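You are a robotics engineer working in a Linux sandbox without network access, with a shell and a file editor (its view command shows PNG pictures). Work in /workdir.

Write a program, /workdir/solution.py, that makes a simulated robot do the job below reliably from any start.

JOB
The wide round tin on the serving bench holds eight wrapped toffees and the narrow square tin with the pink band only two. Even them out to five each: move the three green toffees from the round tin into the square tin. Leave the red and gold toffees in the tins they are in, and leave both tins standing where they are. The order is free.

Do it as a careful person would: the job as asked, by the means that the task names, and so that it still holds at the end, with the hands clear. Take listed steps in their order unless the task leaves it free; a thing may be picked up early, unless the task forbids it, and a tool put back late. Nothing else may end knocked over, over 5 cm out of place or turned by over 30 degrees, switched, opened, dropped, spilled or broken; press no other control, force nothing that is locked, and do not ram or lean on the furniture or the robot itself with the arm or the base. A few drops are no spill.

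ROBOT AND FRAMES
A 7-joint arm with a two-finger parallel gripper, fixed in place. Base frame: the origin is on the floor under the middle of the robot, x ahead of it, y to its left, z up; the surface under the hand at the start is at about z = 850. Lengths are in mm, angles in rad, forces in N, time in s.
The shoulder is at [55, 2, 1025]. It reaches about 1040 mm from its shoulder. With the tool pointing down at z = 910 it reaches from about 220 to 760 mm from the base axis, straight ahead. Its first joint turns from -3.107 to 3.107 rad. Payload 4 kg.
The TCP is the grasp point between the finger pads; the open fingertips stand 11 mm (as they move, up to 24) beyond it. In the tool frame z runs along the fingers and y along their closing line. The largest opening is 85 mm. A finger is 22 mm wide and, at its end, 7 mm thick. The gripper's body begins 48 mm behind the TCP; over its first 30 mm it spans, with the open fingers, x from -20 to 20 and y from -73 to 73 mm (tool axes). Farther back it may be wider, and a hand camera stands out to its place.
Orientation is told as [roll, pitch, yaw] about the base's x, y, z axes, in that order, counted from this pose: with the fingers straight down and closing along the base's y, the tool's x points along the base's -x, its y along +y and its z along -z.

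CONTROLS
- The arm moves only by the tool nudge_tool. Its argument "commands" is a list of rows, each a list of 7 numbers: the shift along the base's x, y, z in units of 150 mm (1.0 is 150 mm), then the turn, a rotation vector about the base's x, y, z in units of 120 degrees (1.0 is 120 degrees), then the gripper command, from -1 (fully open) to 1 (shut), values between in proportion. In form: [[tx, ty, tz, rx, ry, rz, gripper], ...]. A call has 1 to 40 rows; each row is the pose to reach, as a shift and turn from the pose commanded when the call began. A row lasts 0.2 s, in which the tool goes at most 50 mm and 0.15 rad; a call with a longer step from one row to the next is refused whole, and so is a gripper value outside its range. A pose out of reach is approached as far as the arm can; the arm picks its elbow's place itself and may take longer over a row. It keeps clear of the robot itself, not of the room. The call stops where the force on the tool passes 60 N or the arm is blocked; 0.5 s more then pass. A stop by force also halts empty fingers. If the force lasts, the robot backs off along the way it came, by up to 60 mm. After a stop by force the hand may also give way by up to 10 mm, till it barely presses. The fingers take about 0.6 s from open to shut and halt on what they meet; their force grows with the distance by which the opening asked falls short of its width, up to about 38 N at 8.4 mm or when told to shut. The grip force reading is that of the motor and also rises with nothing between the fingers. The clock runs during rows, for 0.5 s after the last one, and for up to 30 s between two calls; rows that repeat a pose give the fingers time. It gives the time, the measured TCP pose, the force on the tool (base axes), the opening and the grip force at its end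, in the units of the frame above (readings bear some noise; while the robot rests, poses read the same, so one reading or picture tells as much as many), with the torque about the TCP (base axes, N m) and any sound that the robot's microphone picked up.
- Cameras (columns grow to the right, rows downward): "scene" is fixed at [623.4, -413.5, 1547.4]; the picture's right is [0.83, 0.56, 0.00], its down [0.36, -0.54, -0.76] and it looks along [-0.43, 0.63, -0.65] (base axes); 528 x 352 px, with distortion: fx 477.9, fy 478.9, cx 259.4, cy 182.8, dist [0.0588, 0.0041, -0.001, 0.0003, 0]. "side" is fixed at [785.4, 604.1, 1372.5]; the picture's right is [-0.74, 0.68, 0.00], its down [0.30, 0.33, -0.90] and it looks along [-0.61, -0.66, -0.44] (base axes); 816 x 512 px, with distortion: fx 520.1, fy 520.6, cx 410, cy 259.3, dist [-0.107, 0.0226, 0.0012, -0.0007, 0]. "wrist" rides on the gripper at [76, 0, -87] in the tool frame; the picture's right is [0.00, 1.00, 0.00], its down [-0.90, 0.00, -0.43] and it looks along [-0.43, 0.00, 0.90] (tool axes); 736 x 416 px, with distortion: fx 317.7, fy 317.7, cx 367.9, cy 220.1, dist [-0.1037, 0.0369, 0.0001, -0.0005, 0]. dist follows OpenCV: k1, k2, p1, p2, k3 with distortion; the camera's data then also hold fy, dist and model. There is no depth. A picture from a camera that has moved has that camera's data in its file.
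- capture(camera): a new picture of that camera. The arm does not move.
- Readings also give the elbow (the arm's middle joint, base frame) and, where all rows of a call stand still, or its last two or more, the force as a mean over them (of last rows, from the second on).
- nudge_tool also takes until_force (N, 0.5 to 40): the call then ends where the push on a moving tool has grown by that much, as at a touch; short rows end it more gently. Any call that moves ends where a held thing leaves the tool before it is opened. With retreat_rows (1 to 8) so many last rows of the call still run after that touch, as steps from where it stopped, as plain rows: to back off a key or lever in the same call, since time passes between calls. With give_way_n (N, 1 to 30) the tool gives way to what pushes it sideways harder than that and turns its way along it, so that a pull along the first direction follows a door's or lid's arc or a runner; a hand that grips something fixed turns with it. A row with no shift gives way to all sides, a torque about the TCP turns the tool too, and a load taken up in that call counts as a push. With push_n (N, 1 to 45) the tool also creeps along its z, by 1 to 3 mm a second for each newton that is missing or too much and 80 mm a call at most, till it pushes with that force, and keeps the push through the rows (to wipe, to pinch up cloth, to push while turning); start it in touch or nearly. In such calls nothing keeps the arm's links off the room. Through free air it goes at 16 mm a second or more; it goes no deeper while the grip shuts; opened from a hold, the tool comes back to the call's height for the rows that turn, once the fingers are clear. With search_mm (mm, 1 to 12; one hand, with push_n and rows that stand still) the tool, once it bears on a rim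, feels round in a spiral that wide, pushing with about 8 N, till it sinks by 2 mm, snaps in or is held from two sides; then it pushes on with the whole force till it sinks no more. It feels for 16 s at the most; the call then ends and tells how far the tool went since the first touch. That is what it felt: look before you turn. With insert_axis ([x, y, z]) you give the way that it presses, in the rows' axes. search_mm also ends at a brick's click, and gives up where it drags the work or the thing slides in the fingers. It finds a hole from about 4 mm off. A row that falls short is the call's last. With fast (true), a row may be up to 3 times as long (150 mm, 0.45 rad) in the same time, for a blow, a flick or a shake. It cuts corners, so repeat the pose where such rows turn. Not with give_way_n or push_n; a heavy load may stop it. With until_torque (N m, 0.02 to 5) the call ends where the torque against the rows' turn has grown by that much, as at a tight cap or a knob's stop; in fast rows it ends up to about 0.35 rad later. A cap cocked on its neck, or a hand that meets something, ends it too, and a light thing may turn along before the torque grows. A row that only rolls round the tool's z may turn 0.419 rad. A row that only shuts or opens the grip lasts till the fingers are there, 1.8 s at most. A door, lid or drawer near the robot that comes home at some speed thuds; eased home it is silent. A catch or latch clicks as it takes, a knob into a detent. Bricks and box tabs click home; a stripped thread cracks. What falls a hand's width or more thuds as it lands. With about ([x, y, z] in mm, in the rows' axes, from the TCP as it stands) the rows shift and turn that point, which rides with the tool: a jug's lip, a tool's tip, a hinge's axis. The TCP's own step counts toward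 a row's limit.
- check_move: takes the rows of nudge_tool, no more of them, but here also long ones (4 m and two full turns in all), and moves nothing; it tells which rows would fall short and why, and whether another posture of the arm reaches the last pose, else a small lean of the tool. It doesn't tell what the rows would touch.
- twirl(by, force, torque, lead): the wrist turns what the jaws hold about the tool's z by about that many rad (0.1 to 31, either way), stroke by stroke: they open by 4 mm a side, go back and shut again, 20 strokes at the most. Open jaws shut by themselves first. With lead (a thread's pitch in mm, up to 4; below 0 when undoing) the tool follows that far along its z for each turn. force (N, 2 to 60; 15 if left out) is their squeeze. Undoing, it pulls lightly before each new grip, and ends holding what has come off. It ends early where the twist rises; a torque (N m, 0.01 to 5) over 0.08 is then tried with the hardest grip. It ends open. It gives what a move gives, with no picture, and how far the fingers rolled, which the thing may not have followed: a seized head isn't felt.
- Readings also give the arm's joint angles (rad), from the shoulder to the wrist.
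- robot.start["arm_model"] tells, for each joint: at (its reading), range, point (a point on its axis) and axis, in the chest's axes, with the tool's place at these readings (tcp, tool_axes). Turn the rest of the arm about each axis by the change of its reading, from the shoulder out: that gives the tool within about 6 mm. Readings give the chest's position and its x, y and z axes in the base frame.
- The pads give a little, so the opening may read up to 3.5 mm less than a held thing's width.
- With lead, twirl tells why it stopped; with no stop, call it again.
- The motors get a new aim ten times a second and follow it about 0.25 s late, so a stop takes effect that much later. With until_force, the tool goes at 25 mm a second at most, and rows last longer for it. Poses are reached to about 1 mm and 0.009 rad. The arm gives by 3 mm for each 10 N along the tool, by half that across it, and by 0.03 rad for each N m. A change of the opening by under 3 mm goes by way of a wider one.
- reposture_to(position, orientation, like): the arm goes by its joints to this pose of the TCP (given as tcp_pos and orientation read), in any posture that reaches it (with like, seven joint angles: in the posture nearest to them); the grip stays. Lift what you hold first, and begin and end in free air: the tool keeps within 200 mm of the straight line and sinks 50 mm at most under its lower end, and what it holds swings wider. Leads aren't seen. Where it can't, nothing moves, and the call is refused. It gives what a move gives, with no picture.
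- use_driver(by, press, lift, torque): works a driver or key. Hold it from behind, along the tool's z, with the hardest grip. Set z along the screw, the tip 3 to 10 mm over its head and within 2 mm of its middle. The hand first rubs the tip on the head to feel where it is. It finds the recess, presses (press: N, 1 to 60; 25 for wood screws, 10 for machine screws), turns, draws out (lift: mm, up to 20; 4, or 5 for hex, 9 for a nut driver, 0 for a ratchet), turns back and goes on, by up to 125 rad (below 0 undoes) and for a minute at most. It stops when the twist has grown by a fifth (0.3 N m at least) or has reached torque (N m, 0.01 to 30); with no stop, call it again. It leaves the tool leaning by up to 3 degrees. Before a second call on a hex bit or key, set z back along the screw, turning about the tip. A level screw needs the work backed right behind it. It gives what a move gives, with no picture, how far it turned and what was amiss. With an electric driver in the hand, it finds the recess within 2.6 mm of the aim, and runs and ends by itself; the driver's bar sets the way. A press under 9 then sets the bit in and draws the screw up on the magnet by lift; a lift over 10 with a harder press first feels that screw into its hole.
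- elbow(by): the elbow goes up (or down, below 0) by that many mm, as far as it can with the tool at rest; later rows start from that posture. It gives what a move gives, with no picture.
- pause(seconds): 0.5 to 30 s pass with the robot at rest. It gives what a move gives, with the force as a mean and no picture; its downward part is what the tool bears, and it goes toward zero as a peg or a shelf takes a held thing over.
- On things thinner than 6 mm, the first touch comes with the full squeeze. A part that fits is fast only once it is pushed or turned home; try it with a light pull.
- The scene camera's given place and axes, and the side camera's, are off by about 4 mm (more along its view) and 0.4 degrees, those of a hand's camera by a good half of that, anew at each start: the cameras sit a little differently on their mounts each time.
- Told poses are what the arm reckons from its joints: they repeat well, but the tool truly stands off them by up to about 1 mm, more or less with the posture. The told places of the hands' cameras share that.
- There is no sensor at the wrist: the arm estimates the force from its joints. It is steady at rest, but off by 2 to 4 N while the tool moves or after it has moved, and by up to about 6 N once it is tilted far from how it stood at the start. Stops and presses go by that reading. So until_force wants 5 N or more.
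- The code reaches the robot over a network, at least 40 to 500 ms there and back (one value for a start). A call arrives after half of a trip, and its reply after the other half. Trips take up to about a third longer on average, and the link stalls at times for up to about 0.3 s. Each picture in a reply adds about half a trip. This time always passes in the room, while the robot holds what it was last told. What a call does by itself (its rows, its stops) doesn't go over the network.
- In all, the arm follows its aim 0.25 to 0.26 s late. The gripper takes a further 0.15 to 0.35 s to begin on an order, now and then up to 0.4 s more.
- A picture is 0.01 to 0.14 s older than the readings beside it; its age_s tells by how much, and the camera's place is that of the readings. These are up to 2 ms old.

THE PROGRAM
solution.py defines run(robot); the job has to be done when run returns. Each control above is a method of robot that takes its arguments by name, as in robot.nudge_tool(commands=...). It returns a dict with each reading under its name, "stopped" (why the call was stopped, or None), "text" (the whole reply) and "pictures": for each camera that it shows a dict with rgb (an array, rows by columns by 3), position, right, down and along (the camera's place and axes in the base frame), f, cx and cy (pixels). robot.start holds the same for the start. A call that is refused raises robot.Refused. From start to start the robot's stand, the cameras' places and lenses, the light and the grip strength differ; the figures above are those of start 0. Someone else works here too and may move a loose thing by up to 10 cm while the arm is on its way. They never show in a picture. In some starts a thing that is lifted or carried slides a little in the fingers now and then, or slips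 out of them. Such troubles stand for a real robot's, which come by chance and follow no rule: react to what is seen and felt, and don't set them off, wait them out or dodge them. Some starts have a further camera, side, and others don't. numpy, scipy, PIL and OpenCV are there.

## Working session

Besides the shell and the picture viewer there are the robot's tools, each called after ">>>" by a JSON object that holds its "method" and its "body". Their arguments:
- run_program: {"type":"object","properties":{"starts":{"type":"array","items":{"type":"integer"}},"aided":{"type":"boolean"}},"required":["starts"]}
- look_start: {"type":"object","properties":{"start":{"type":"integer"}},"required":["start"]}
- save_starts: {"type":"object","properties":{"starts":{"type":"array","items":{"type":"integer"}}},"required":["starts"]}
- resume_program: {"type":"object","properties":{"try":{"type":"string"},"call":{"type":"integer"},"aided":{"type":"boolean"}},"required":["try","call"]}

Start 0 reads:
time: 0.0
tcp_pos: [375.7, -15.9, 1153.9]
orientation: [-0.002, 0.002, -0.002]
contact_force: [0.0, 0.0, 0.0]
ft_torque: [0.0, 0.0, 0.0]
opening: 85.1
grip_force: 0.0
joint angles: [-2.04, -0.48, -1.243, 1.482, -0.464, 1.799, -2.421]
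elbow: [142.2, 182.9, 1395.0]
chest position: [0.1, -0.1, 1024.8]
chest axes: [[1.0, 0.0, 0.0], [0.0, 1.0, 0.0], [0.0, 0.0, 1.0]]
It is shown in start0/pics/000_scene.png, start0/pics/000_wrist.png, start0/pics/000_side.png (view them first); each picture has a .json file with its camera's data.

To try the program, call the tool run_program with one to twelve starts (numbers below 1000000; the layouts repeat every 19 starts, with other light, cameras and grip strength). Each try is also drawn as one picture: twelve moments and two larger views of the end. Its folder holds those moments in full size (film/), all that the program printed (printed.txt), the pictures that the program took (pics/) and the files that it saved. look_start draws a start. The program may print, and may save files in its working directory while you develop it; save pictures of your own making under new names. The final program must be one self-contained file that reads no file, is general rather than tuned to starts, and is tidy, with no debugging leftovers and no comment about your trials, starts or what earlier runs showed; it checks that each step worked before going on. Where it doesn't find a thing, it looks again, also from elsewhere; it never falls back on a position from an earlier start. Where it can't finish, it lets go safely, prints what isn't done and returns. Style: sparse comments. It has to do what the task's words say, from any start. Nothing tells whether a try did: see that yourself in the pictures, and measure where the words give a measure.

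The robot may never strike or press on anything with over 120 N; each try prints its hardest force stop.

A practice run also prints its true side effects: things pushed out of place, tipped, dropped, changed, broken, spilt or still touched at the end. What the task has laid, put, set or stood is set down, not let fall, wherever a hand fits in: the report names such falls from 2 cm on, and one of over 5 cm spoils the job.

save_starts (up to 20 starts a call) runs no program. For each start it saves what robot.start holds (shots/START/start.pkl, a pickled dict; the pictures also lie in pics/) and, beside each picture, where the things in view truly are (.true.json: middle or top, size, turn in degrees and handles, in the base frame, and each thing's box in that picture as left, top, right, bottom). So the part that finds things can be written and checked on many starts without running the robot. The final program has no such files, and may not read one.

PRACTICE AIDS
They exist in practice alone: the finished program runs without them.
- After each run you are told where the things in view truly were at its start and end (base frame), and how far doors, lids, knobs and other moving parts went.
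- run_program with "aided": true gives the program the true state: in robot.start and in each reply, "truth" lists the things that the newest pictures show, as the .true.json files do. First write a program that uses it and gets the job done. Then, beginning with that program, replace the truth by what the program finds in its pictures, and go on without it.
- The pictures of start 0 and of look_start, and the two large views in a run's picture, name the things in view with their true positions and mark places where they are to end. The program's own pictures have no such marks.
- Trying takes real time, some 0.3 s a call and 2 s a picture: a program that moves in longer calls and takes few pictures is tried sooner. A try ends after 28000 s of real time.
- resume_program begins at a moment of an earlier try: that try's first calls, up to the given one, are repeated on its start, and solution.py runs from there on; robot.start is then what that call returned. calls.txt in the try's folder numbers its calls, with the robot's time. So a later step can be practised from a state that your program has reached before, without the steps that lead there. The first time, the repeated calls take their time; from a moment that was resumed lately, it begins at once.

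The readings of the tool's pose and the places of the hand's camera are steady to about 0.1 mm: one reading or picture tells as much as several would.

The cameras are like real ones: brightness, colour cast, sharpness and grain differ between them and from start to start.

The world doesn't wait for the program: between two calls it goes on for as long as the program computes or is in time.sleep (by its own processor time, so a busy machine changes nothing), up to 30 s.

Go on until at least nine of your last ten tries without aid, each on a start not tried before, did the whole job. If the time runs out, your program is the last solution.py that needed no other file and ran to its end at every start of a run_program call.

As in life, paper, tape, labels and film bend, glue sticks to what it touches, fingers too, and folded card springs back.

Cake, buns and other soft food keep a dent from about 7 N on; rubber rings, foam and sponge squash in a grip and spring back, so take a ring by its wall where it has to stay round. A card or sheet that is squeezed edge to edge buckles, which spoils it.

```bash
cd /workdir; ls -laR . | head -60; cat start0/pics/*.json; nproc; python3 -c "import cv2,scipy,numpy;print(cv2.__version__,scipy.__version__,numpy.__version__)"
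```

```text
.:
total 16
drwxr-xr-x  4 agent agent 4096 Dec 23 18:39 .
drwxr-xr-x 22 root  root  4096 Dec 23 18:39 ..
drwxr-xr-x  2 agent agent 4096 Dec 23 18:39 pics
drwxr-xr-x  3 agent agent 4096 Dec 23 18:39 start0

./pics:
total 8
drwxr-xr-x 2 agent agent 4096 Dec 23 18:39 .
drwxr-xr-x 4 agent agent 4096 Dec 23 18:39 ..

./start0:
total 12
drwxr-xr-x 3 agent agent 4096 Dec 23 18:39 .
drwxr-xr-x 4 agent agent 4096 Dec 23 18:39 ..
drwxr-xr-x 2 agent agent 4096 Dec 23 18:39 pics

./start0/pics:
total 1372
drwxr-xr-x 2 agent agent   4096 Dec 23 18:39 .
drwxr-xr-x 3 agent agent   4096 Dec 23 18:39 ..
-rw-r--r-- 1 agent agent    272 Jan  1  1970 000_scene.json
-rw-r--r-- 1 agent agent 308224 Jan  1  1970 000_scene.png
-rw-r--r-- 1 agent agent    274 Jan  1  1970 000_side.json
-rw-r--r-- 1 agent agent 646944 Jan  1  1970 000_side.png
-rw-r--r-- 1 agent agent    274 Jan  1  1970 000_wrist.json
-rw-r--r-- 1 agent agent 422919 Jan  1  1970 000_wrist.png
{"position": [623.4, -413.5, 1547.4], "right": [0.829, 0.5592, 0.0], "down": [0.3626, -0.5375, -0.7613], "along": [-0.4257, 0.6312, -0.6483], "f": 477.9, "cx": 259.4, "cy": 182.8, "fy": 478.9, "dist": [0.0588, 0.0041, -0.001, 0.0003, 0], "model": "radial", "age_s": 0.102}{"position": [785.4, 604.1, 1372.5], "right": [-0.7368, 0.6762, 0.0], "down": [0.3008, 0.3278, -0.8956], "along": [-0.6056, -0.6598, -0.4449], "f": 520.1, "cx": 410.0, "cy": 259.3, "fy": 520.6, "dist": [-0.107, 0.0226, 0.0012, -0.0007, 0], "model": "radial", "age_s": 0.081}{"position": [300.4, -16.6, 1240.8], "right": [0.0004, 1.0, -0.0005], "down": [0.9033, -0.0001, 0.4289], "along": [0.4289, -0.0007, -0.9033], "f": 317.7, "cx": 367.9, "cy": 220.1, "fy": 317.7, "dist": [-0.1037, 0.0369, 0.0001, -0.0005, 0], "model": "radial", "age_s": 0.096}2
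4.12.0 1.16.1 2.3.5
```

View /workdir/start0/pics/000_scene.png

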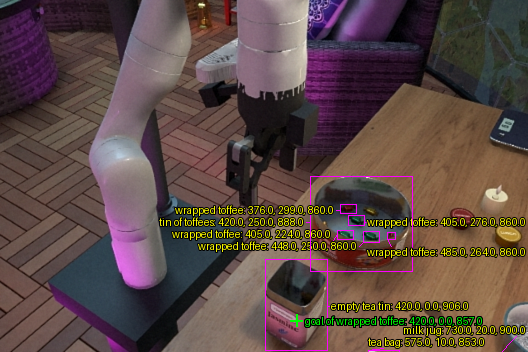

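View /workdir/start0/pics/000_wrist.png

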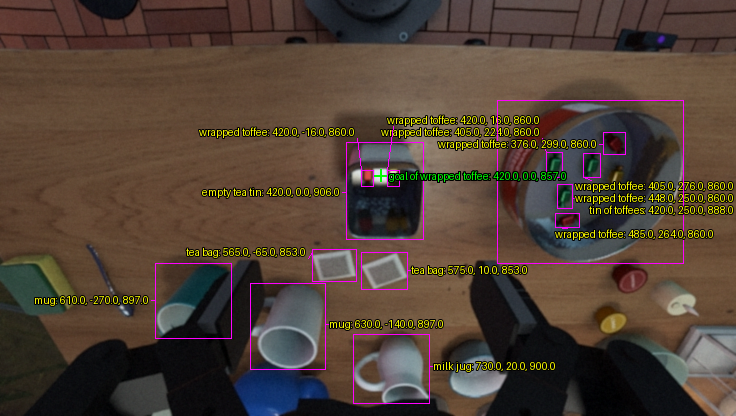

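View /workdir/start0/pics/000_side.png

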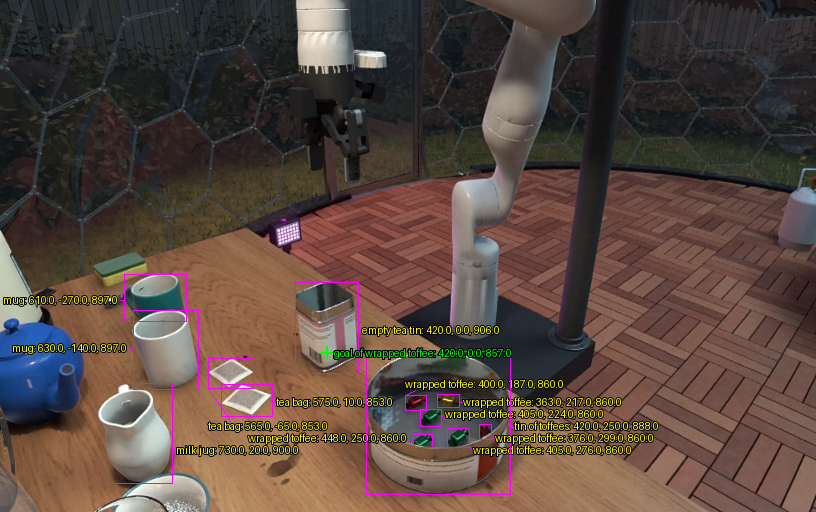

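>>> {"method": "save_starts", "body": {"starts": [0,1,2,3,4,5,6,7,8,9,10,11,12,13,14,15,16,17,18]}}

```text
shots/0: start.pkl, pics/000_scene.true.json, pics/000_wrist.true.json, pics/000_side.true.json
shots/1: start.pkl, pics/000_scene.true.json, pics/000_wrist.true.json, pics/000_side.true.json
shots/2: start.pkl, pics/000_scene.true.json, pics/000_wrist.true.json, pics/000_side.true.json
shots/3: start.pkl, pics/000_scene.true.json, pics/000_wrist.true.json, pics/000_side.true.json
shots/4: start.pkl, pics/000_scene.true.json, pics/000_wrist.true.json, pics/000_side.true.json
shots/5: start.pkl, pics/000_scene.true.json, pics/000_wrist.true.json, pics/000_side.true.json
shots/6: start.pkl, pics/000_scene.true.json, pics/000_wrist.true.json, pics/000_side.true.json
shots/7: start.pkl, pics/000_scene.true.json, pics/000_wrist.true.json, pics/000_side.true.json
shots/8: start.pkl, pics/000_scene.true.json, pics/000_wrist.true.json, pics/000_side.true.json
shots/9: start.pkl, pics/000_scene.true.json, pics/000_wrist.true.json, pics/000_side.true.json
shots/10: start.pkl, pics/000_scene.true.json, pics/000_wrist.true.json, pics/000_side.true.json
shots/11: start.pkl, pics/000_scene.true.json, pics/000_wrist.true.json, pics/000_side.true.json
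shots/12: start.pkl, pics/000_scene.true.json, pics/000_wrist.true.json, pics/000_side.true.json
shots/13: start.pkl, pics/000_scene.true.json, pics/000_wrist.true.json, pics/000_side.true.json
shots/14: start.pkl, pics/000_scene.true.json, pics/000_wrist.true.json, pics/000_side.true.json
shots/15: start.pkl, pics/000_scene.true.json, pics/000_wrist.true.json, pics/000_side.true.json
shots/16: start.pkl, pics/000_scene.true.json, pics/000_wrist.true.json, pics/000_side.true.json
shots/17: start.pkl, pics/000_scene.true.json, pics/000_wrist.true.json, pics/000_side.true.json
shots/18: start.pkl, pics/000_scene.true.json, pics/000_wrist.true.json, pics/000_side.true.json
```

```bash
cd /workdir; ls shots/0 shots/0/pics; python3 -m json.tool shots/0/pics/000_wrist.true.json | tr -d ' \n' | sed 's/},{/},\n{/g'; echo; python3 -c "
import pickle
s=pickle.load(open('shots/0/start.pkl','rb'))
for k,v in s.items():
    if k=='pictures':
        for c,p in v.items(): print(c,{a:(b if a!='rgb' else b.shape) for a,b in p.items()})
    else: print(k,v)
"
```

```text
shots/0:
pics
start.pkl

shots/0/pics:
000_scene.json
000_scene.png
000_scene.true.json
000_side.json
000_side.png
000_side.true.json
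000_wrist.json
000_wrist.png
000_wrist.true.json
{"time_s":0.0,"things":[{"name":"wrappedtoffee","centre":[448.0,250.0,860.0],"size":[30.0,15.0,12.0],"yaw":0.0,"tilt":0,"foot_top_z":[854.0,866.0],"box":[557,184,572,208]},
{"name":"emptyteatin","centre":[420.0,0.0,906.0],"size":[74.0,74.0,113.0],"yaw":0.0,"tilt":0,"foot_top_z":[850.0,963.0],"box":[346,142,423,239]},
{"name":"wrappedtoffee","centre":[405.0,276.0,860.0],"size":[30.0,15.0,12.0],"yaw":0.0,"tilt":0,"foot_top_z":[854.0,866.0],"box":[583,153,600,177]},
{"name":"wrappedtoffee","centre":[405.0,224.0,860.0],"size":[30.0,15.0,12.0],"yaw":0.0,"tilt":0,"foot_top_z":[854.0,866.0],"box":[546,152,562,177]},
{"name":"wrappedtoffee","centre":[420.0,-16.0,860.0],"size":[30.0,15.0,12.0],"yaw":0.0,"tilt":0,"foot_top_z":[854.0,866.0],"box":[361,170,373,186]},
{"name":"wrappedtoffee","centre":[420.0,16.0,860.0],"size":[30.0,15.0,12.0],"yaw":0.0,"tilt":0,"foot_top_z":[854.0,866.0],"box":[387,170,399,186]},
{"name":"wrappedtoffee","centre":[400.0,187.0,860.0],"size":[30.0,15.0,12.0],"yaw":-9.0,"tilt":0,"foot_top_z":[854.0,866.0]},
{"name":"teabag","centre":[565.0,-65.0,853.0],"corners":[[578.0,-39.0,852.0],[544.0,-45.0,852.0],[552.0,-91.0,852.0],[586.0,-85.0,852.0]],"top_z":858.0,"box":[312,249,356,281]},
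{"name":"teabag","centre":[575.0,10.0,853.0],"corners":[[581.0,38.0,852.0],[550.0,25.0,852.0],[569.0,-18.0,852.0],[600.0,-5.0,852.0]],"top_z":858.0,"box":[361,252,407,289]},
{"name":"wrappedtoffee","centre":[363.0,217.0,860.0],"size":[30.0,15.0,12.0],"yaw":-63.0,"tilt":0,"foot_top_z":[854.0,866.0]},
{"name":"mug","centre":[630.0,-140.0,897.0],"size":[116.0,78.0,95.0],"yaw":-110.0,"tilt":0,"foot_top_z":[850.0,945.0],"handles":[[612.0,-190.0,905.0]],"box":[250,283,325,369]},
{"name":"tinoftoffees","centre":[420.0,250.0,888.0],"size":[182.0,182.0,76.0],"yaw":0.0,"tilt":0,"foot_top_z":[850.0,926.0],"box":[497,100,683,263]},
{"name":"wrappedtoffee","centre":[485.0,264.0,860.0],"size":[30.0,15.0,12.0],"yaw":111.0,"tilt":0,"foot_top_z":[854.0,866.0],"box":[555,213,579,227]},
{"name":"mug","centre":[610.0,-270.0,897.0],"size":[116.0,78.0,95.0],"yaw":-60.0,"tilt":0,"foot_top_z":[850.0,945.0],"handles":[[637.0,-316.0,905.0]],"box":[155,263,231,338]},
{"name":"wrappedtoffee","centre":[376.0,299.0,860.0],"size":[30.0,15.0,12.0],"yaw":-130.0,"tilt":0,"foot_top_z":[854.0,866.0],"box":[603,132,625,154]},
{"name":"milkjug","centre":[730.0,20.0,900.0],"size":[115.0,75.0,100.0],"yaw":-100.0,"tilt":0,"foot_top_z":[850.0,950.0],"handles":[[721.0,-33.0,914.0]],"box":[353,334,429,403]}]}
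stopped None
text time: 0.0
tcp_pos: [375.7, -15.9, 1153.9]
orientation: [-0.002, 0.002, -0.002]
contact_force: [0.0, 0.0, 0.0]
ft_torque: [0.0, 0.0, 0.0]
opening: 85.1
grip_force: 0.0
joint angles: [-2.04, -0.48, -1.243, 1.482, -0.464, 1.799, -2.421]
elbow: [142.2, 182.9, 1395.0]
chest position: [0.1, -0.1, 1024.8]
chest axes: [[1.0, 0.0, 0.0], [0.0, 1.0, 0.0], [0.0, 0.0, 1.0]]
time 0.0
tcp_pos [375.7, -15.9, 1153.9]
orientation [-0.002, 0.002, -0.002]
contact_force [0.0, 0.0, 0.0]
ft_torque [0.0, 0.0, 0.0]
opening 85.1
grip_force 0.0
joint angles [-2.04, -0.48, -1.243, 1.482, -0.464, 1.799, -2.421]
elbow [142.2, 182.9, 1395.0]
chest position [0.1, -0.1, 1024.8]
chest axes [[1.0, 0.0, 0.0], [0.0, 1.0, 0.0], [0.0, 0.0, 1.0]]
scene {'position': array([ 623.4, -413.5, 1547.4]), 'right': array([0.829 , 0.5592, 0.    ]), 'down': array([ 0.3626, -0.5375, -0.7613]), 'along': array([-0.4257,  0.6312, -0.6483]), 'f': 477.9, 'cx': 259.4, 'cy': 182.8, 'fy': 478.9, 'dist': array([ 0.0588,  0.0041, -0.001 ,  0.0003,  0.    ]), 'model': 'radial', 'age_s': 0.102, 'rgb': (352, 528, 3)}
wrist {'position': array([ 300.4,  -16.6, 1240.8]), 'right': array([ 4.e-04,  1.e+00, -5.e-04]), 'down': array([ 9.033e-01, -1.000e-04,  4.289e-01]), 'along': array([ 4.289e-01, -7.000e-04, -9.033e-01]), 'f': 317.7, 'cx': 367.9, 'cy': 220.1, 'fy': 317.7, 'dist': array([-1.037e-01,  3.690e-02,  1.000e-04, -5.000e-04,  0.000e+00]), 'model': 'radial', 'age_s': 0.096, 'rgb': (416, 736, 3)}
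side {'position': array([ 785.4,  604.1, 1372.5]), 'right': array([-0.7368,  0.6762,  0.    ]), 'down': array([ 0.3008,  0.3278, -0.8956]), 'along': array([-0.6056, -0.6598, -0.4449]), 'f': 520.1, 'cx': 410.0, 'cy': 259.3, 'fy': 520.6, 'dist': array([-0.107 ,  0.0226,  0.0012, -0.0007,  0.    ]), 'model': 'radial', 'age_s': 0.081, 'rgb': (512, 816, 3)}
arm_model {'at': [-2.03959, -0.48049, -1.24267, 1.48266, -0.46443, 1.79926, -2.42042], 'range': [[-3.05433, 3.05433], [-2.19911, 2.19911], [-3.05433, 3.05433], [0.03491, 2.53073], [-3.05433, 3.05433], [-2.04204, 2.04204], [-3.05433, 3.05433]], 'point': [[60.0, 0.0, -128.4], [55.2, 2.4, 0.0], [93.5, 92.1, 186.6], [141.6, 182.7, 370.3], [298.3, 52.4, 414.7], [375.8, -15.7, 438.7], [375.8, -15.7, 271.3]], 'axis': [[0.0, 0.0, 1.0], [0.8921, -0.4518, 0.0], [-0.2089, -0.4124, -0.8867], [0.6668, 0.6033, -0.4376], [-0.731, 0.6437, -0.2265], [0.6611, 0.7503, -0.0014], [0.0009, 0.0011, 1.0]], 'slides': [False, False, False, False, False, False, False], 'tcp': [375.6, -15.9, 129.2], 'tool_axes': [[-1.0, 0.0011, 0.0009], [0.0011, 1.0, -0.0011], [-0.0009, -0.0011, -1.0]]}
```

```bash
cd /workdir; cat > truth.py <<'E'
import json,glob,pickle,numpy as np
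def truth(s):
    d={}
    for f in sorted(glob.glob(f'shots/{s}/pics/*.true.json')):
        for t in json.load(open(f))['things']:
            d[(t['name'],tuple(t['centre']))]=t
    return list(d.values())
def start(s): return pickle.load(open(f'shots/{s}/start.pkl','rb'))
if __name__=='__main__':
  for s in range(19):
    st=start(s)
    print('==',s,st['tcp_pos'],st['orientation'],st['arm_model']['point'][1],st['chest position'],[c for c in('scene','side','wrist') if c in st], st['wrist']['rgb'].shape, st['wrist']['f'])
    T=truth(s)
    for t in T:
        if 'tin' in t['name']: print('  ',t['name'],t['centre'],t['size'],t['yaw'],t['foot_top_z'])
    print('   ',[(t['centre'],t['yaw']) for t in T if 'wrapped' in t['name']], {tuple(t['size']) for t in T if 'wrapped' in t['name']})
    print('   ',[(t['name'],t['centre']) for t in T if 'wrapped' not in t['name'] and 'tin' not in t['name']])
E
python3 truth.py
python3 - <<'E'
from PIL import Image
for cam in ['wrist','scene','side']:
  for k,rng in enumerate([range(0,6),range(6,12),range(12,19)]):
    W=Image.new('RGB',(736*2,416*4 if k==2 else 416*3))
    for i,s in enumerate(rng):
        im=Image.open(f'/workdir/shots/{s}/pics/000_{cam}.png'); im.thumbnail((736,416)); W.paste(im,((i%2)*736,(i//2)*416))
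    W.save(f'/tmp/m_{cam}{k}.png')
E
```

```text
Traceback (most recent call last):
  File "/workdir/truth.py", line 12, in <module>
    print('==',s,st['tcp_pos'],st['orientation'],st['arm_model']['point'][1],st['chest position'],[c for c in('scene','side','wrist') if c in st], st['wrist']['rgb'].shape, st['wrist']['f'])
                                                                                                                                                   ~~^^^^^^^^^
KeyError: 'wrist'
```

View /tmp/m_wrist0.png

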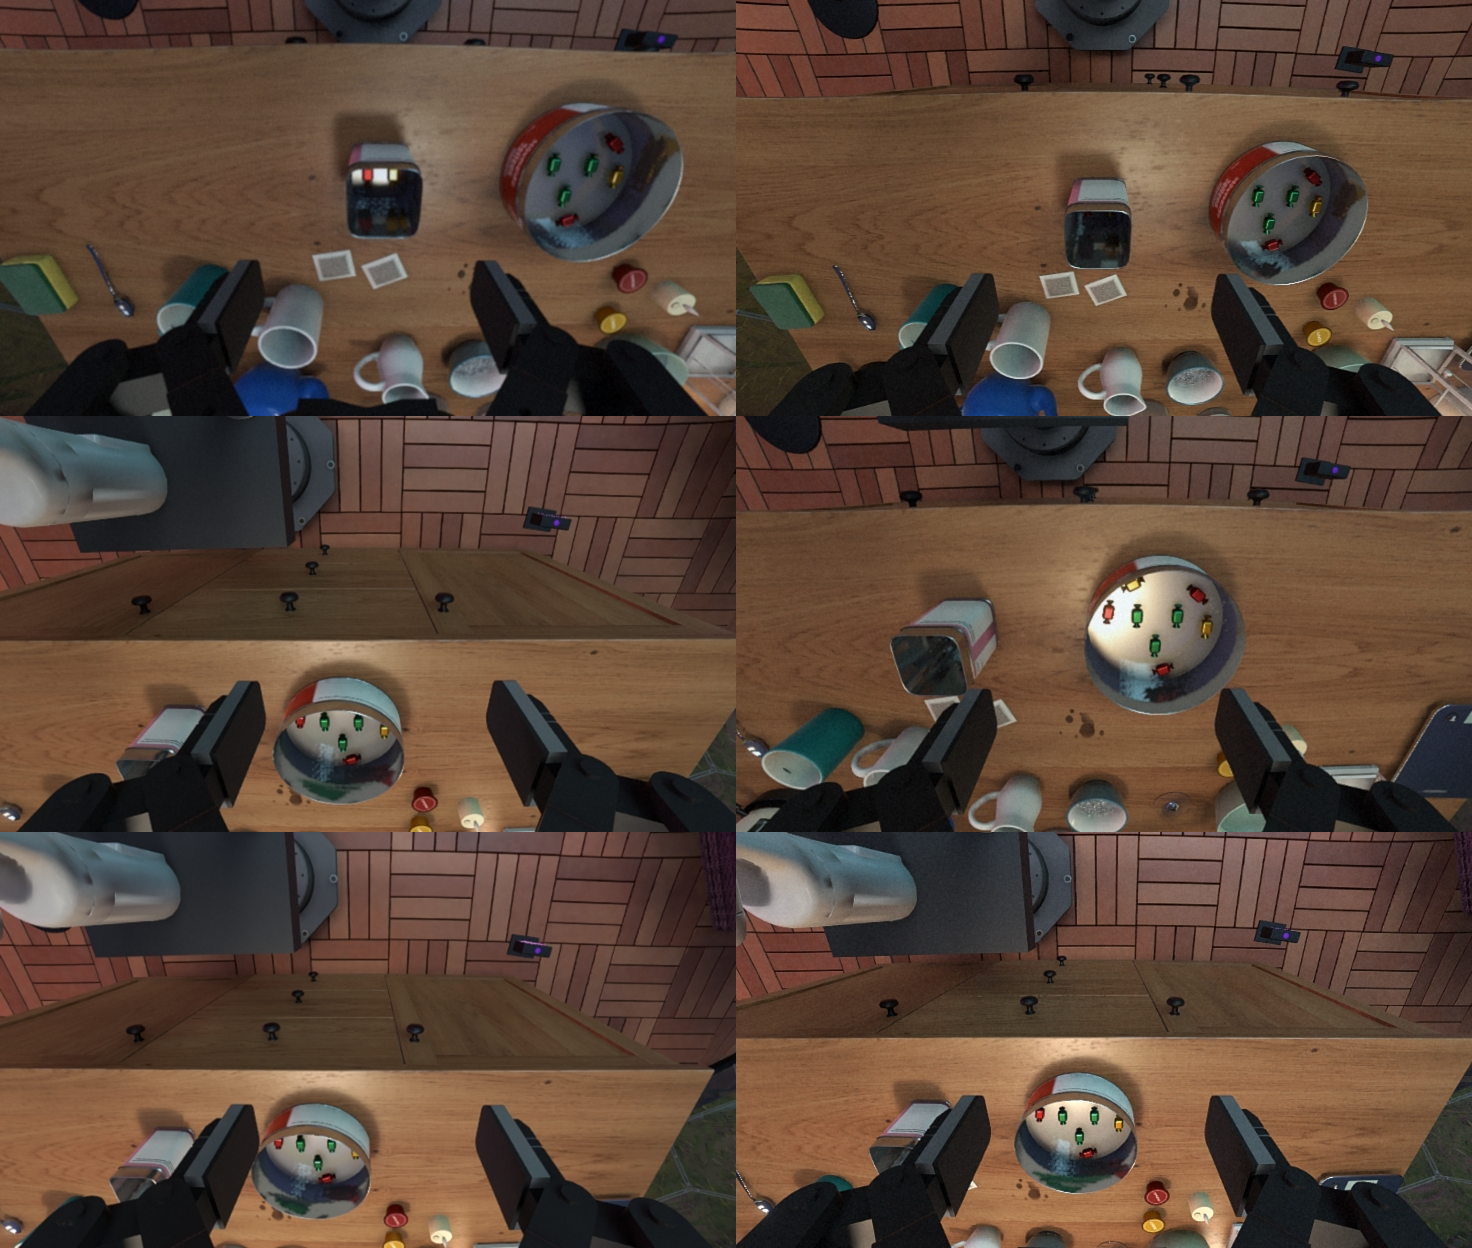

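View /tmp/m_wrist1.png

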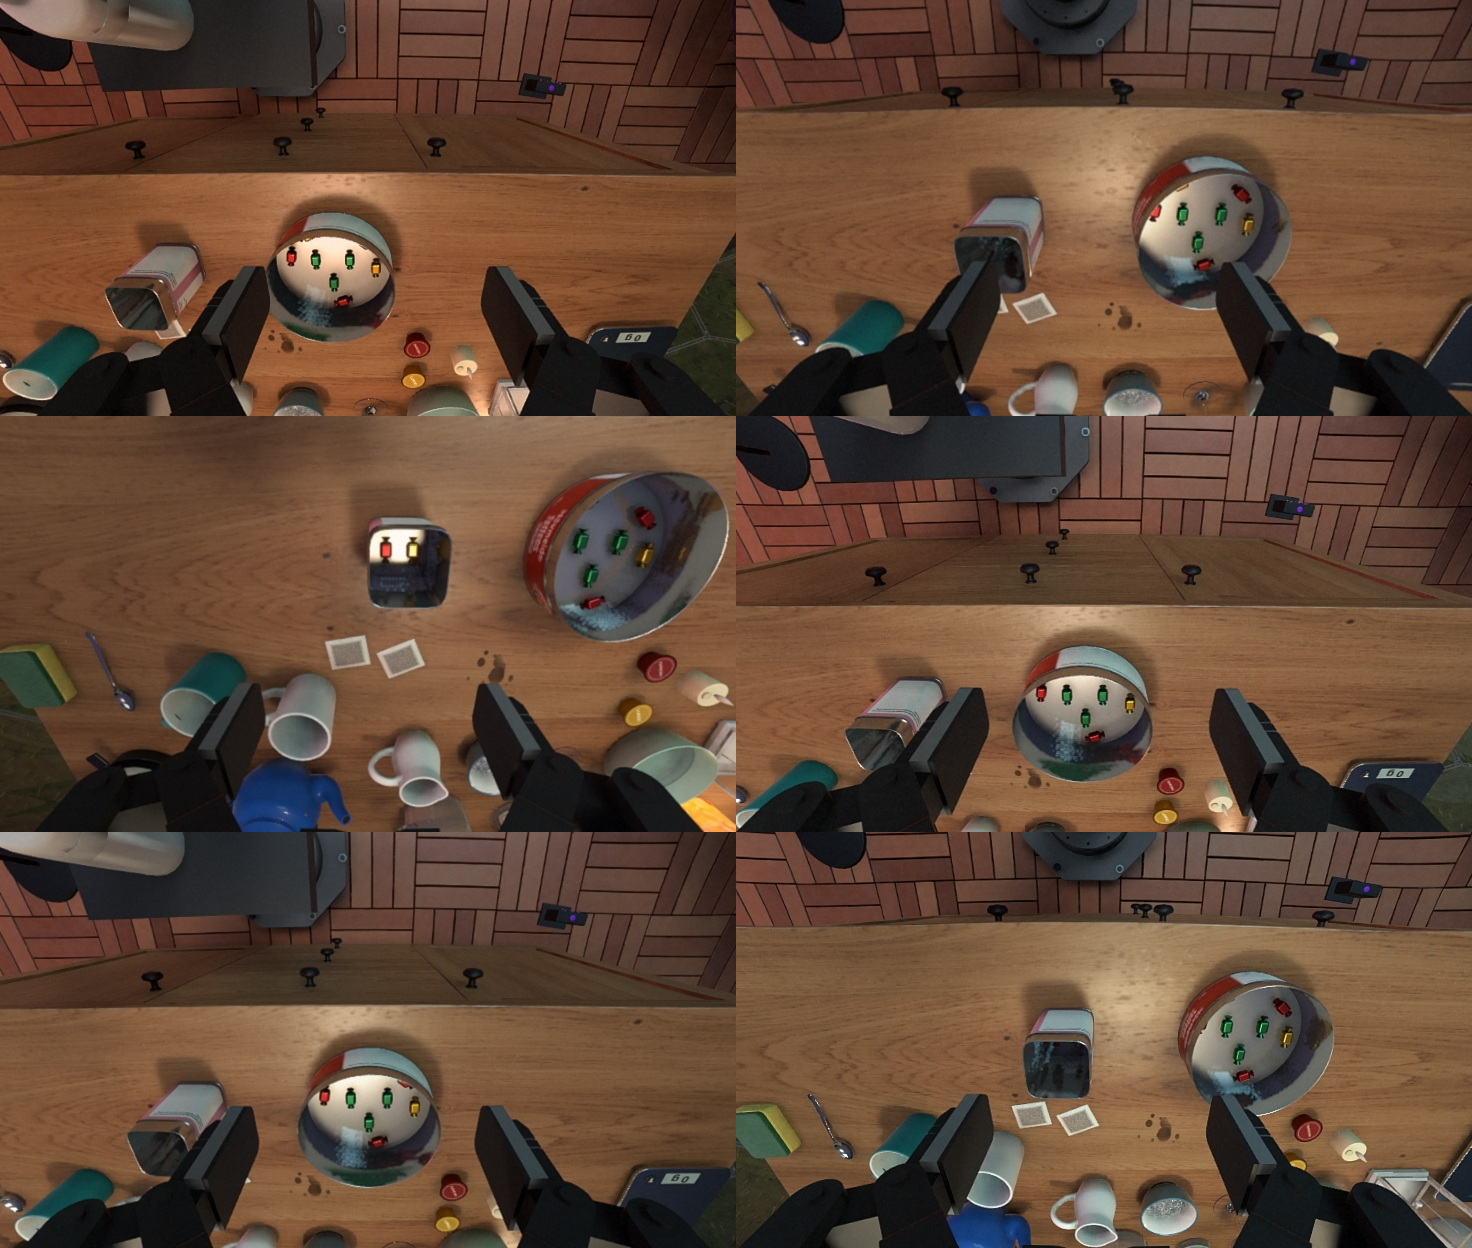

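View /tmp/m_wrist2.png

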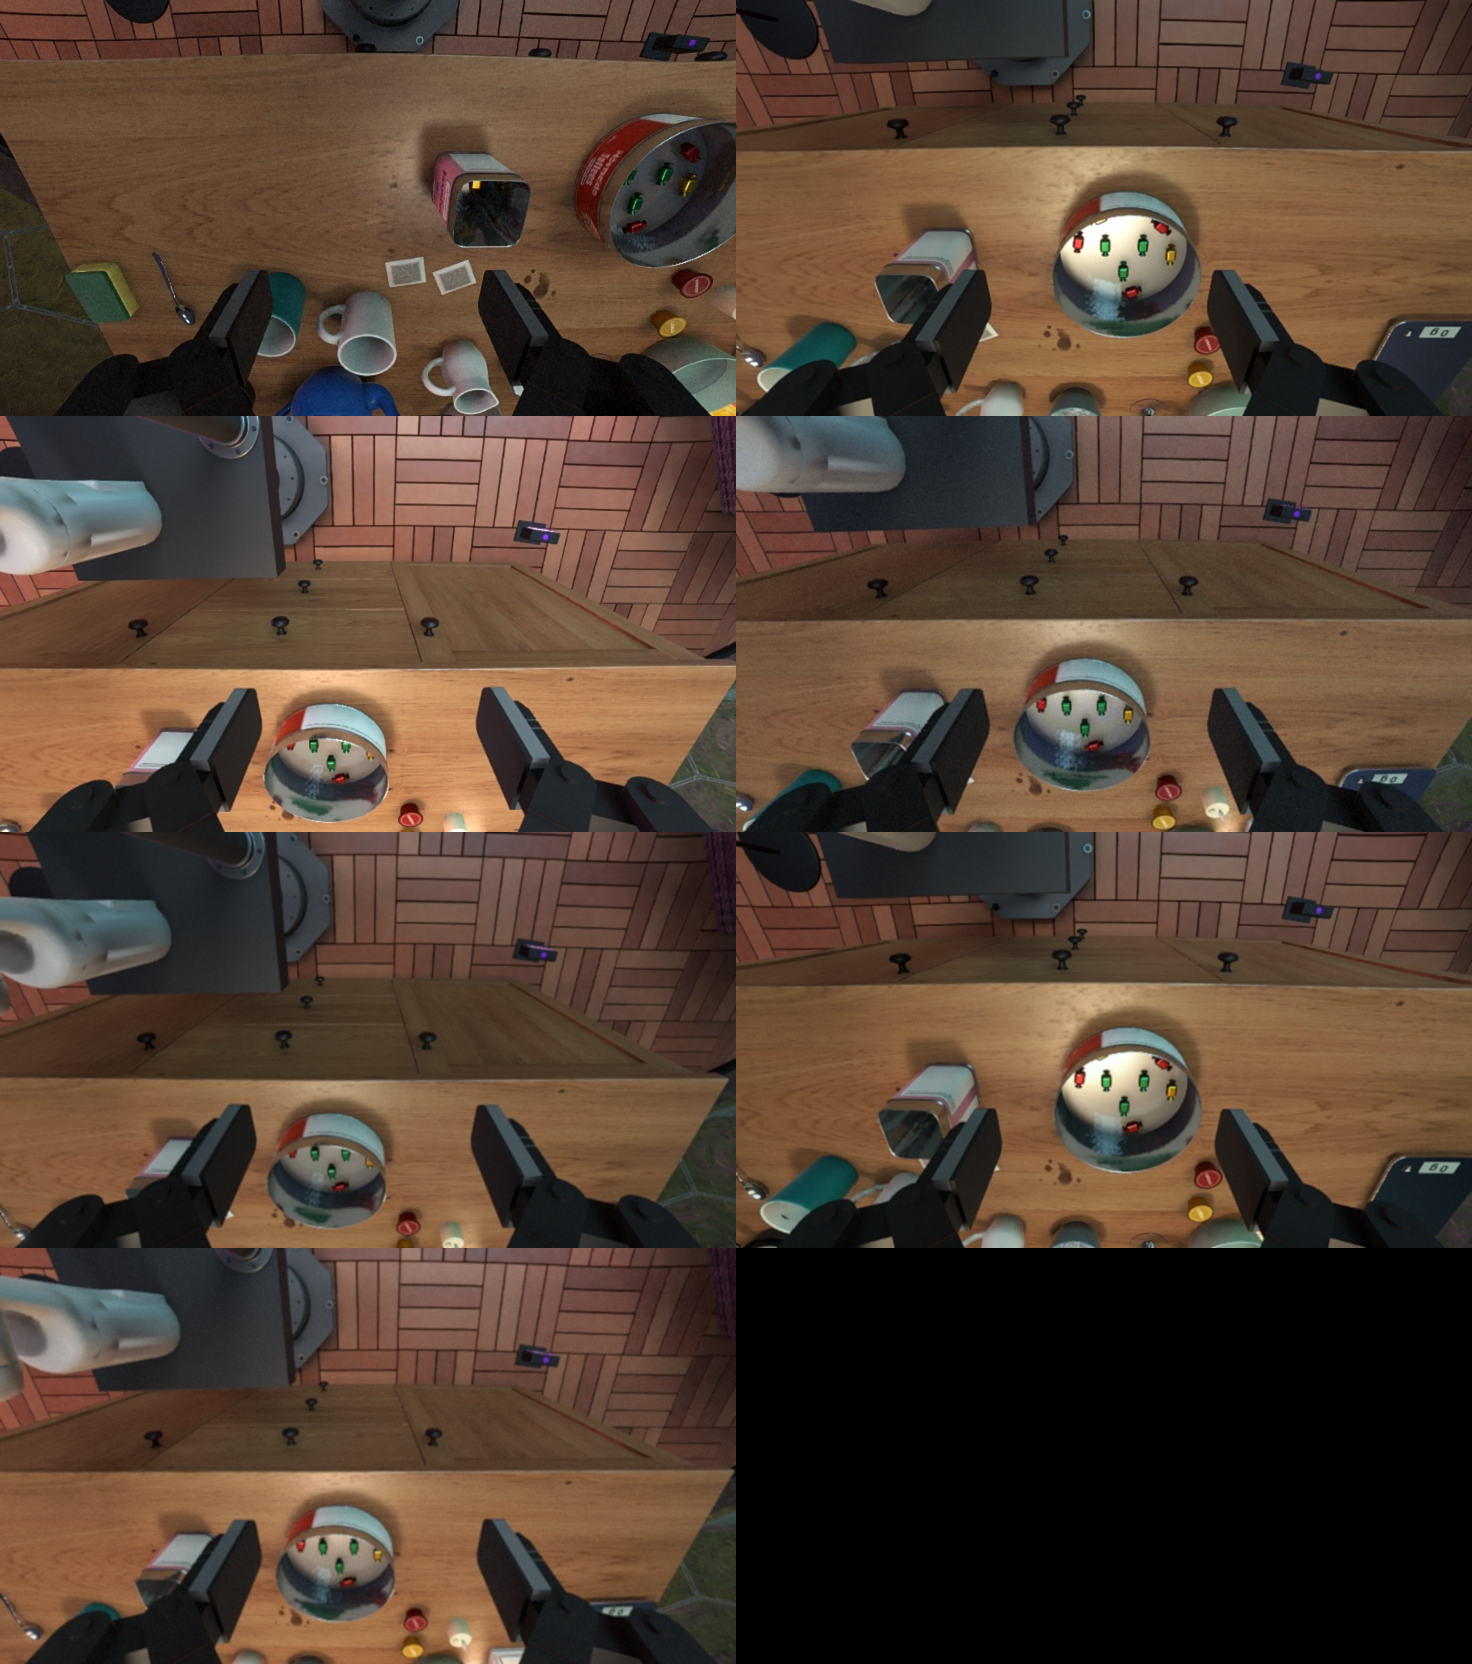

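```bash
cd /workdir; sed -i "s/\[c for c in('scene','side','wrist') if c in st\], st\['wrist'\]\['rgb'\].shape, st\['wrist'\]\['f'\]/list(st['pictures']), st['pictures']['wrist']['rgb'].shape, st['pictures']['wrist']['f']/" truth.py; python3 truth.py | cut -c1-420 | grep -v "tea bag" 
```

```text
== 0 [375.7, -15.9, 1153.9] [-0.002, 0.002, -0.002] [55.2, 2.4, 0.0] [0.1, -0.1, 1024.8] ['scene', 'wrist', 'side'] (416, 736, 3) 317.7
   empty tea tin [420.0, 0.0, 906.0] [74.0, 74.0, 113.0] 0.0 [850.0, 963.0]
   tin of toffees [420.0, 250.0, 888.0] [182.0, 182.0, 76.0] 0.0 [850.0, 926.0]
    [([448.0, 250.0, 860.0], 0.0), ([405.0, 276.0, 860.0], 0.0), ([405.0, 224.0, 860.0], 0.0), ([420.0, -16.0, 860.0], 0.0), ([420.0, 16.0, 860.0], 0.0), ([400.0, 187.0, 860.0], -9.0), ([363.0, 217.0, 860.0], -63.0), ([485.0, 264.0, 860.0], 111.0), ([376.0, 299.0, 860.0], -130.0)] {(30.0, 15.0, 12.0)}
== 1 [376.2, 7.1, 1183.1] [0.0, 0.0, 0.0] [64.9, 2.1, 0.0] [-0.1, -0.2, 1024.8] ['scene', 'wrist', 'side'] (416, 736, 3) 317.7
   empty tea tin [470.0, 0.0, 906.0] [74.0, 74.0, 113.0] 0.0 [850.0, 963.0]
   tin of toffees [470.0, 250.0, 888.0] [182.0, 182.0, 76.0] 0.0 [850.0, 926.0]
    [([498.0, 250.0, 860.0], 0.0), ([455.0, 276.0, 860.0], 0.0), ([455.0, 224.0, 860.0], 0.0), ([470.0, 16.0, 860.0], 0.0), ([470.0, -16.0, 860.0], 0.0), ([450.0, 187.0, 860.0], -9.0), ([413.0, 217.0, 860.0], -63.0), ([426.0, 299.0, 860.0], -130.0), ([535.0, 264.0, 860.0], 111.0)] {(30.0, 15.0, 12.0)}
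== 2 [150.4, 344.9, 1154.1] [0.0, 0.0, 0.0] [65.2, -1.4, 0.0] [-0.0, 0.1, 1024.7] ['scene', 'wrist', 'side'] (416, 736, 3) 317.7
   empty tea tin [420.0, 50.0, 906.0] [74.0, 74.0, 113.0] 0.0 [850.0, 963.0]
   tin of toffees [420.0, 300.0, 888.0] [182.0, 182.0, 76.0] 0.0 [850.0, 926.0]
    [([448.0, 300.0, 860.0], 0.0), ([405.0, 326.0, 860.0], 0.0), ([405.0, 274.0, 860.0], 0.0), ([376.0, 349.0, 860.0], -130.0), ([363.0, 267.0, 860.0], -63.0), ([420.0, 366.0, 860.0], 180.0), ([400.0, 237.0, 860.0], -9.0), ([485.0, 314.0, 860.0], 111.0)] {(30.0, 15.0, 12.0)}
    []
== 3 [329.3, 182.1, 1153.9] [0.0, 0.0, 0.0] [62.3, -4.9, 0.0] [0.3, -0.2, 1024.8] ['scene', 'wrist', 'side'] (416, 736, 3) 317.7
   empty tea tin [420.0, 0.0, 906.0] [74.0, 74.0, 113.0] 0.0 [850.0, 963.0]
   tin of toffees [420.0, 250.0, 888.0] [182.0, 182.0, 76.0] 0.0 [850.0, 926.0]
    [([448.0, 250.0, 860.0], 0.0), ([405.0, 276.0, 860.0], 0.0), ([405.0, 224.0, 860.0], 0.0), ([363.0, 217.0, 860.0], -63.0), ([400.0, 187.0, 860.0], -9.0), ([376.0, 299.0, 860.0], -130.0), ([420.0, 316.0, 860.0], 180.0), ([485.0, 264.0, 860.0], 111.0)] {(30.0, 15.0, 12.0)}
== 4 [166.6, 336.9, 1184.3] [0.002, 0.001, -0.001] [65.2, -1.3, 0.0] [-0.0, 0.1, 1025.0] ['scene', 'wrist', 'side'] (416, 736, 3) 317.7
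   empty tea tin [470.0, 0.0, 906.0] [74.0, 74.0, 113.0] 0.0 [850.0, 963.0]
   tin of toffees [470.0, 250.0, 888.0] [182.0, 182.0, 76.0] 0.0 [850.0, 926.0]
    [([498.0, 250.0, 860.0], 0.0), ([455.0, 276.0, 860.0], 0.0), ([455.0, 224.0, 860.0], 0.0), ([426.0, 299.0, 860.0], -130.0), ([413.0, 217.0, 860.0], -63.0), ([470.0, 316.0, 860.0], 180.0)] {(30.0, 15.0, 12.0)}
    []
== 5 [163.7, 338.9, 1192.7] [0.0, 0.0, 0.0] [65.1, -1.6, 0.0] [0.0, 0.2, 1024.8] ['scene', 'wrist', 'side'] (416, 736, 3) 317.7
   empty tea tin [420.0, 50.0, 906.0] [74.0, 74.0, 113.0] 0.0 [850.0, 963.0]
   tin of toffees [420.0, 300.0, 888.0] [182.0, 182.0, 76.0] 0.0 [850.0, 926.0]
    [([448.0, 300.0, 860.0], 0.0), ([405.0, 326.0, 860.0], 0.0), ([405.0, 274.0, 860.0], 0.0), ([363.0, 267.0, 860.0], -63.0), ([376.0, 349.0, 860.0], -130.0), ([400.0, 237.0, 860.0], -9.0), ([420.0, 366.0, 860.0], 180.0)] {(30.0, 15.0, 12.0)}
    []
== 6 [217.6, 306.2, 1181.0] [0.002, 0.002, 0.0] [64.8, -2.4, 0.0] [-0.1, -0.1, 1024.8] ['scene', 'wrist', 'side'] (416, 736, 3) 317.7
   empty tea tin [420.0, 0.0, 906.0] [74.0, 74.0, 113.0] 0.0 [850.0, 963.0]
   tin of toffees [420.0, 250.0, 888.0] [182.0, 182.0, 76.0] 0.0 [850.0, 926.0]
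    [([448.0, 250.0, 860.0], 0.0), ([405.0, 276.0, 860.0], 0.0), ([405.0, 224.0, 860.0], 0.0), ([376.0, 299.0, 860.0], -130.0), ([363.0, 217.0, 860.0], -63.0), ([420.0, 316.0, 860.0], 180.0), ([400.0, 187.0, 860.0], -9.0), ([485.0, 264.0, 860.0], 111.0)] {(30.0, 15.0, 12.0)}
    []
== 7 [355.4, 122.8, 1154.1] [0.0, 0.0, 0.0] [60.5, -5.4, 0.0] [0.2, 0.2, 1024.9] ['scene', 'wrist', 'side'] (416, 736, 3) 317.7
   empty tea tin [470.0, 0.0, 906.0] [74.0, 74.0, 113.0] 0.0 [850.0, 963.0]
   tin of toffees [470.0, 250.0, 888.0] [182.0, 182.0, 76.0] 0.0 [850.0, 926.0]
    [([498.0, 250.0, 860.0], 0.0), ([455.0, 276.0, 860.0], 0.0), ([455.0, 224.0, 860.0], 0.0), ([413.0, 217.0, 860.0], -63.0), ([450.0, 187.0, 860.0], -9.0), ([426.0, 299.0, 860.0], -130.0), ([470.0, 316.0, 860.0], 180.0), ([535.0, 264.0, 860.0], 111.0)] {(30.0, 15.0, 12.0)}
== 8 [428.9, 12.4, 1154.2] [0.002, -0.002, -0.002] [64.6, 2.8, 0.0] [-0.0, -0.0, 1024.8] ['scene', 'wrist', 'side'] (416, 736, 3) 317.7
   empty tea tin [420.0, 50.0, 906.0] [74.0, 74.0, 113.0] 0.0 [850.0, 963.0]
   tin of toffees [420.0, 300.0, 888.0] [182.0, 182.0, 76.0] 0.0 [850.0, 926.0]
    [([448.0, 300.0, 860.0], 0.0), ([405.0, 326.0, 860.0], 0.0), ([405.0, 274.0, 860.0], 0.0), ([420.0, 34.0, 860.0], 0.0), ([420.0, 66.0, 860.0], 0.0), ([400.0, 237.0, 860.0], -9.0), ([363.0, 267.0, 860.0], -63.0), ([485.0, 314.0, 860.0], 111.0), ([376.0, 349.0, 860.0], -130.0)] {(30.0, 15.0, 12.0)}
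== 9 [255.6, 275.8, 1154.7] [0.004, 0.004, -0.005] [64.4, -3.1, 0.0] [0.0, 0.1, 1024.7] ['scene', 'wrist', 'side'] (416, 736, 3) 317.7
   empty tea tin [470.0, 0.0, 906.0] [74.0, 74.0, 113.0] 0.0 [850.0, 963.0]
   tin of toffees [470.0, 250.0, 888.0] [182.0, 182.0, 76.0] 0.0 [850.0, 926.0]
    [([498.0, 250.0, 860.0], 0.0), ([455.0, 276.0, 860.0], 0.0), ([455.0, 224.0, 860.0], 0.0), ([413.0, 217.0, 860.0], -63.0), ([426.0, 299.0, 860.0], -130.0), ([450.0, 187.0, 860.0], -9.0), ([470.0, 316.0, 860.0], 180.0), ([535.0, 264.0, 860.0], 111.0)] {(30.0, 15.0, 12.0)}
    []
== 10 [228.3, 298.7, 1153.9] [0.0, 0.0, 0.0] [64.6, -2.7, 0.0] [-0.0, -0.1, 1024.8] ['scene', 'wrist', 'side'] (416, 736, 3) 317.7
   empty tea tin [420.0, 50.0, 906.0] [74.0, 74.0, 113.0] 0.0 [850.0, 963.0]
   tin of toffees [420.0, 300.0, 888.0] [182.0, 182.0, 76.0] 0.0 [850.0, 926.0]
    [([448.0, 300.0, 860.0], 0.0), ([405.0, 326.0, 860.0], 0.0), ([405.0, 274.0, 860.0], 0.0), ([363.0, 267.0, 860.0], -63.0), ([376.0, 349.0, 860.0], -130.0), ([400.0, 237.0, 860.0], -9.0), ([420.0, 366.0, 860.0], 180.0), ([485.0, 314.0, 860.0], 111.0)] {(30.0, 15.0, 12.0)}
    []
== 11 [372.6, 49.9, 1181.7] [0.002, 0.003, -0.004] [55.4, -2.8, 0.0] [0.1, -0.0, 1024.8] ['scene', 'wrist', 'side'] (416, 736, 3) 317.7
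   empty tea tin [470.0, 0.0, 906.0] [74.0, 74.0, 113.0] 0.0 [850.0, 963.0]
   tin of toffees [470.0, 250.0, 888.0] [182.0, 182.0, 76.0] 0.0 [850.0, 926.0]
    [([498.0, 250.0, 860.0], 0.0), ([455.0, 276.0, 860.0], 0.0), ([455.0, 224.0, 860.0], 0.0), ([470.0, 16.0, 860.0], 0.0), ([470.0, -16.0, 860.0], 0.0), ([450.0, 187.0, 860.0], -9.0), ([413.0, 217.0, 860.0], -63.0), ([426.0, 299.0, 860.0], -130.0), ([535.0, 264.0, 860.0], 111.0), ([470.0, 316.0, 860.0], 180.0)] {(30.0, 15.0, 12.0)}
== 12 [369.8, -69.3, 1153.9] [0.0, 0.0, 0.0] [64.8, -2.5, 0.0] [-0.0, 0.1, 1024.8] ['scene', 'wrist', 'side'] (416, 736, 3) 317.7
   empty tea tin [420.0, 50.0, 906.0] [74.0, 74.0, 113.0] 0.0 [850.0, 963.0]
    [([448.0, 300.0, 860.0], 0.0), ([405.0, 326.0, 860.0], 0.0), ([405.0, 274.0, 860.0], 0.0), ([420.0, 66.0, 860.0], 0.0), ([400.0, 237.0, 860.0], -9.0), ([363.0, 267.0, 860.0], -63.0)] {(30.0, 15.0, 12.0)}
== 13 [261.2, 270.3, 1153.8] [-0.002, 0.0, 0.0] [64.3, -3.2, 0.0] [-0.0, 0.2, 1024.8] ['scene', 'wrist', 'side'] (416, 736, 3) 317.7
   empty tea tin [420.0, 50.0, 906.0] [74.0, 74.0, 113.0] 0.0 [850.0, 963.0]
   tin of toffees [420.0, 300.0, 888.0] [182.0, 182.0, 76.0] 0.0 [850.0, 926.0]
    [([448.0, 300.0, 860.0], 0.0), ([405.0, 326.0, 860.0], 0.0), ([405.0, 274.0, 860.0], 0.0), ([363.0, 267.0, 860.0], -63.0), ([376.0, 349.0, 860.0], -130.0), ([400.0, 237.0, 860.0], -9.0), ([420.0, 366.0, 860.0], 180.0), ([485.0, 314.0, 860.0], 111.0)] {(30.0, 15.0, 12.0)}
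    []
== 14 [107.6, 360.4, 1154.3] [-0.002, 0.004, -0.005] [65.3, -0.6, 0.0] [-0.1, 0.1, 1024.8] ['scene', 'wrist', 'side'] (416, 736, 3) 317.7
   empty tea tin [420.0, 50.0, 906.0] [74.0, 74.0, 113.0] 0.0 [850.0, 963.0]
   tin of toffees [420.0, 300.0, 888.0] [182.0, 182.0, 76.0] 0.0 [850.0, 926.0]
    [([448.0, 300.0, 860.0], 0.0), ([405.0, 326.0, 860.0], 0.0), ([405.0, 274.0, 860.0], 0.0), ([376.0, 349.0, 860.0], -130.0), ([363.0, 267.0, 860.0], -63.0), ([420.0, 366.0, 860.0], 180.0), ([400.0, 237.0, 860.0], -9.0)] {(30.0, 15.0, 12.0)}
    []
== 15 [185.2, 327.7, 1154.3] [0.0, 0.0, 0.0] [65.0, -2.0, 0.0] [-0.2, 0.1, 1024.8] ['scene', 'wrist', 'side'] (416, 736, 3) 317.7
   empty tea tin [420.0, 50.0, 906.0] [74.0, 74.0, 113.0] 0.0 [850.0, 963.0]
   tin of toffees [420.0, 300.0, 888.0] [182.0, 182.0, 76.0] 0.0 [850.0, 926.0]
    [([448.0, 300.0, 860.0], 0.0), ([405.0, 326.0, 860.0], 0.0), ([405.0, 274.0, 860.0], 0.0), ([363.0, 267.0, 860.0], -63.0), ([376.0, 349.0, 860.0], -130.0), ([400.0, 237.0, 860.0], -9.0), ([420.0, 366.0, 860.0], 180.0), ([485.0, 314.0, 860.0], 111.0)] {(30.0, 15.0, 12.0)}
    []
== 16 [104.7, 361.4, 1176.7] [0.0, 0.0, 0.0] [65.4, -0.4, 0.0] [-0.1, 0.2, 1024.8] ['scene', 'wrist', 'side'] (416, 736, 3) 317.7
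   empty tea tin [420.0, 50.0, 906.0] [74.0, 74.0, 113.0] 0.0 [850.0, 963.0]
   tin of toffees [420.0, 300.0, 888.0] [182.0, 182.0, 76.0] 0.0 [850.0, 926.0]
    [([448.0, 300.0, 860.0], 0.0), ([405.0, 326.0, 860.0], 0.0), ([405.0, 274.0, 860.0], 0.0), ([376.0, 349.0, 860.0], -130.0), ([363.0, 267.0, 860.0], -63.0), ([420.0, 366.0, 860.0], 180.0)] {(30.0, 15.0, 12.0)}
    []
== 17 [258.7, 272.1, 1153.7] [0.0, 0.0, 0.0] [64.3, -3.2, 0.0] [-0.0, -0.0, 1024.8] ['scene', 'wrist', 'side'] (416, 736, 3) 317.7
   empty tea tin [420.0, 50.0, 906.0] [74.0, 74.0, 113.0] 0.0 [850.0, 963.0]
   tin of toffees [420.0, 300.0, 888.0] [182.0, 182.0, 76.0] 0.0 [850.0, 926.0]
    [([448.0, 300.0, 860.0], 0.0), ([405.0, 326.0, 860.0], 0.0), ([405.0, 274.0, 860.0], 0.0), ([363.0, 267.0, 860.0], -63.0), ([376.0, 349.0, 860.0], -130.0), ([400.0, 237.0, 860.0], -9.0), ([420.0, 366.0, 860.0], 180.0), ([485.0, 314.0, 860.0], 111.0)] {(30.0, 15.0, 12.0)}
    []
== 18 [135.3, 351.3, 1195.1] [0.0, 0.0, 0.002] [65.3, -0.9, 0.0] [-0.0, -0.0, 1025.0] ['scene', 'wrist', 'side'] (416, 736, 3) 317.7
   empty tea tin [420.0, 50.0, 906.0] [74.0, 74.0, 113.0] 0.0 [850.0, 963.0]
   tin of toffees [420.0, 300.0, 888.0] [182.0, 182.0, 76.0] 0.0 [850.0, 926.0]
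    [([448.0, 300.0, 860.0], 0.0), ([405.0, 326.0, 860.0], 0.0), ([405.0, 274.0, 860.0], 0.0), ([376.0, 349.0, 860.0], -130.0), ([363.0, 267.0, 860.0], -63.0), ([420.0, 366.0, 860.0], 180.0), ([400.0, 237.0, 860.0], -9.0)] {(30.0, 15.0, 12.0)}
    []
```

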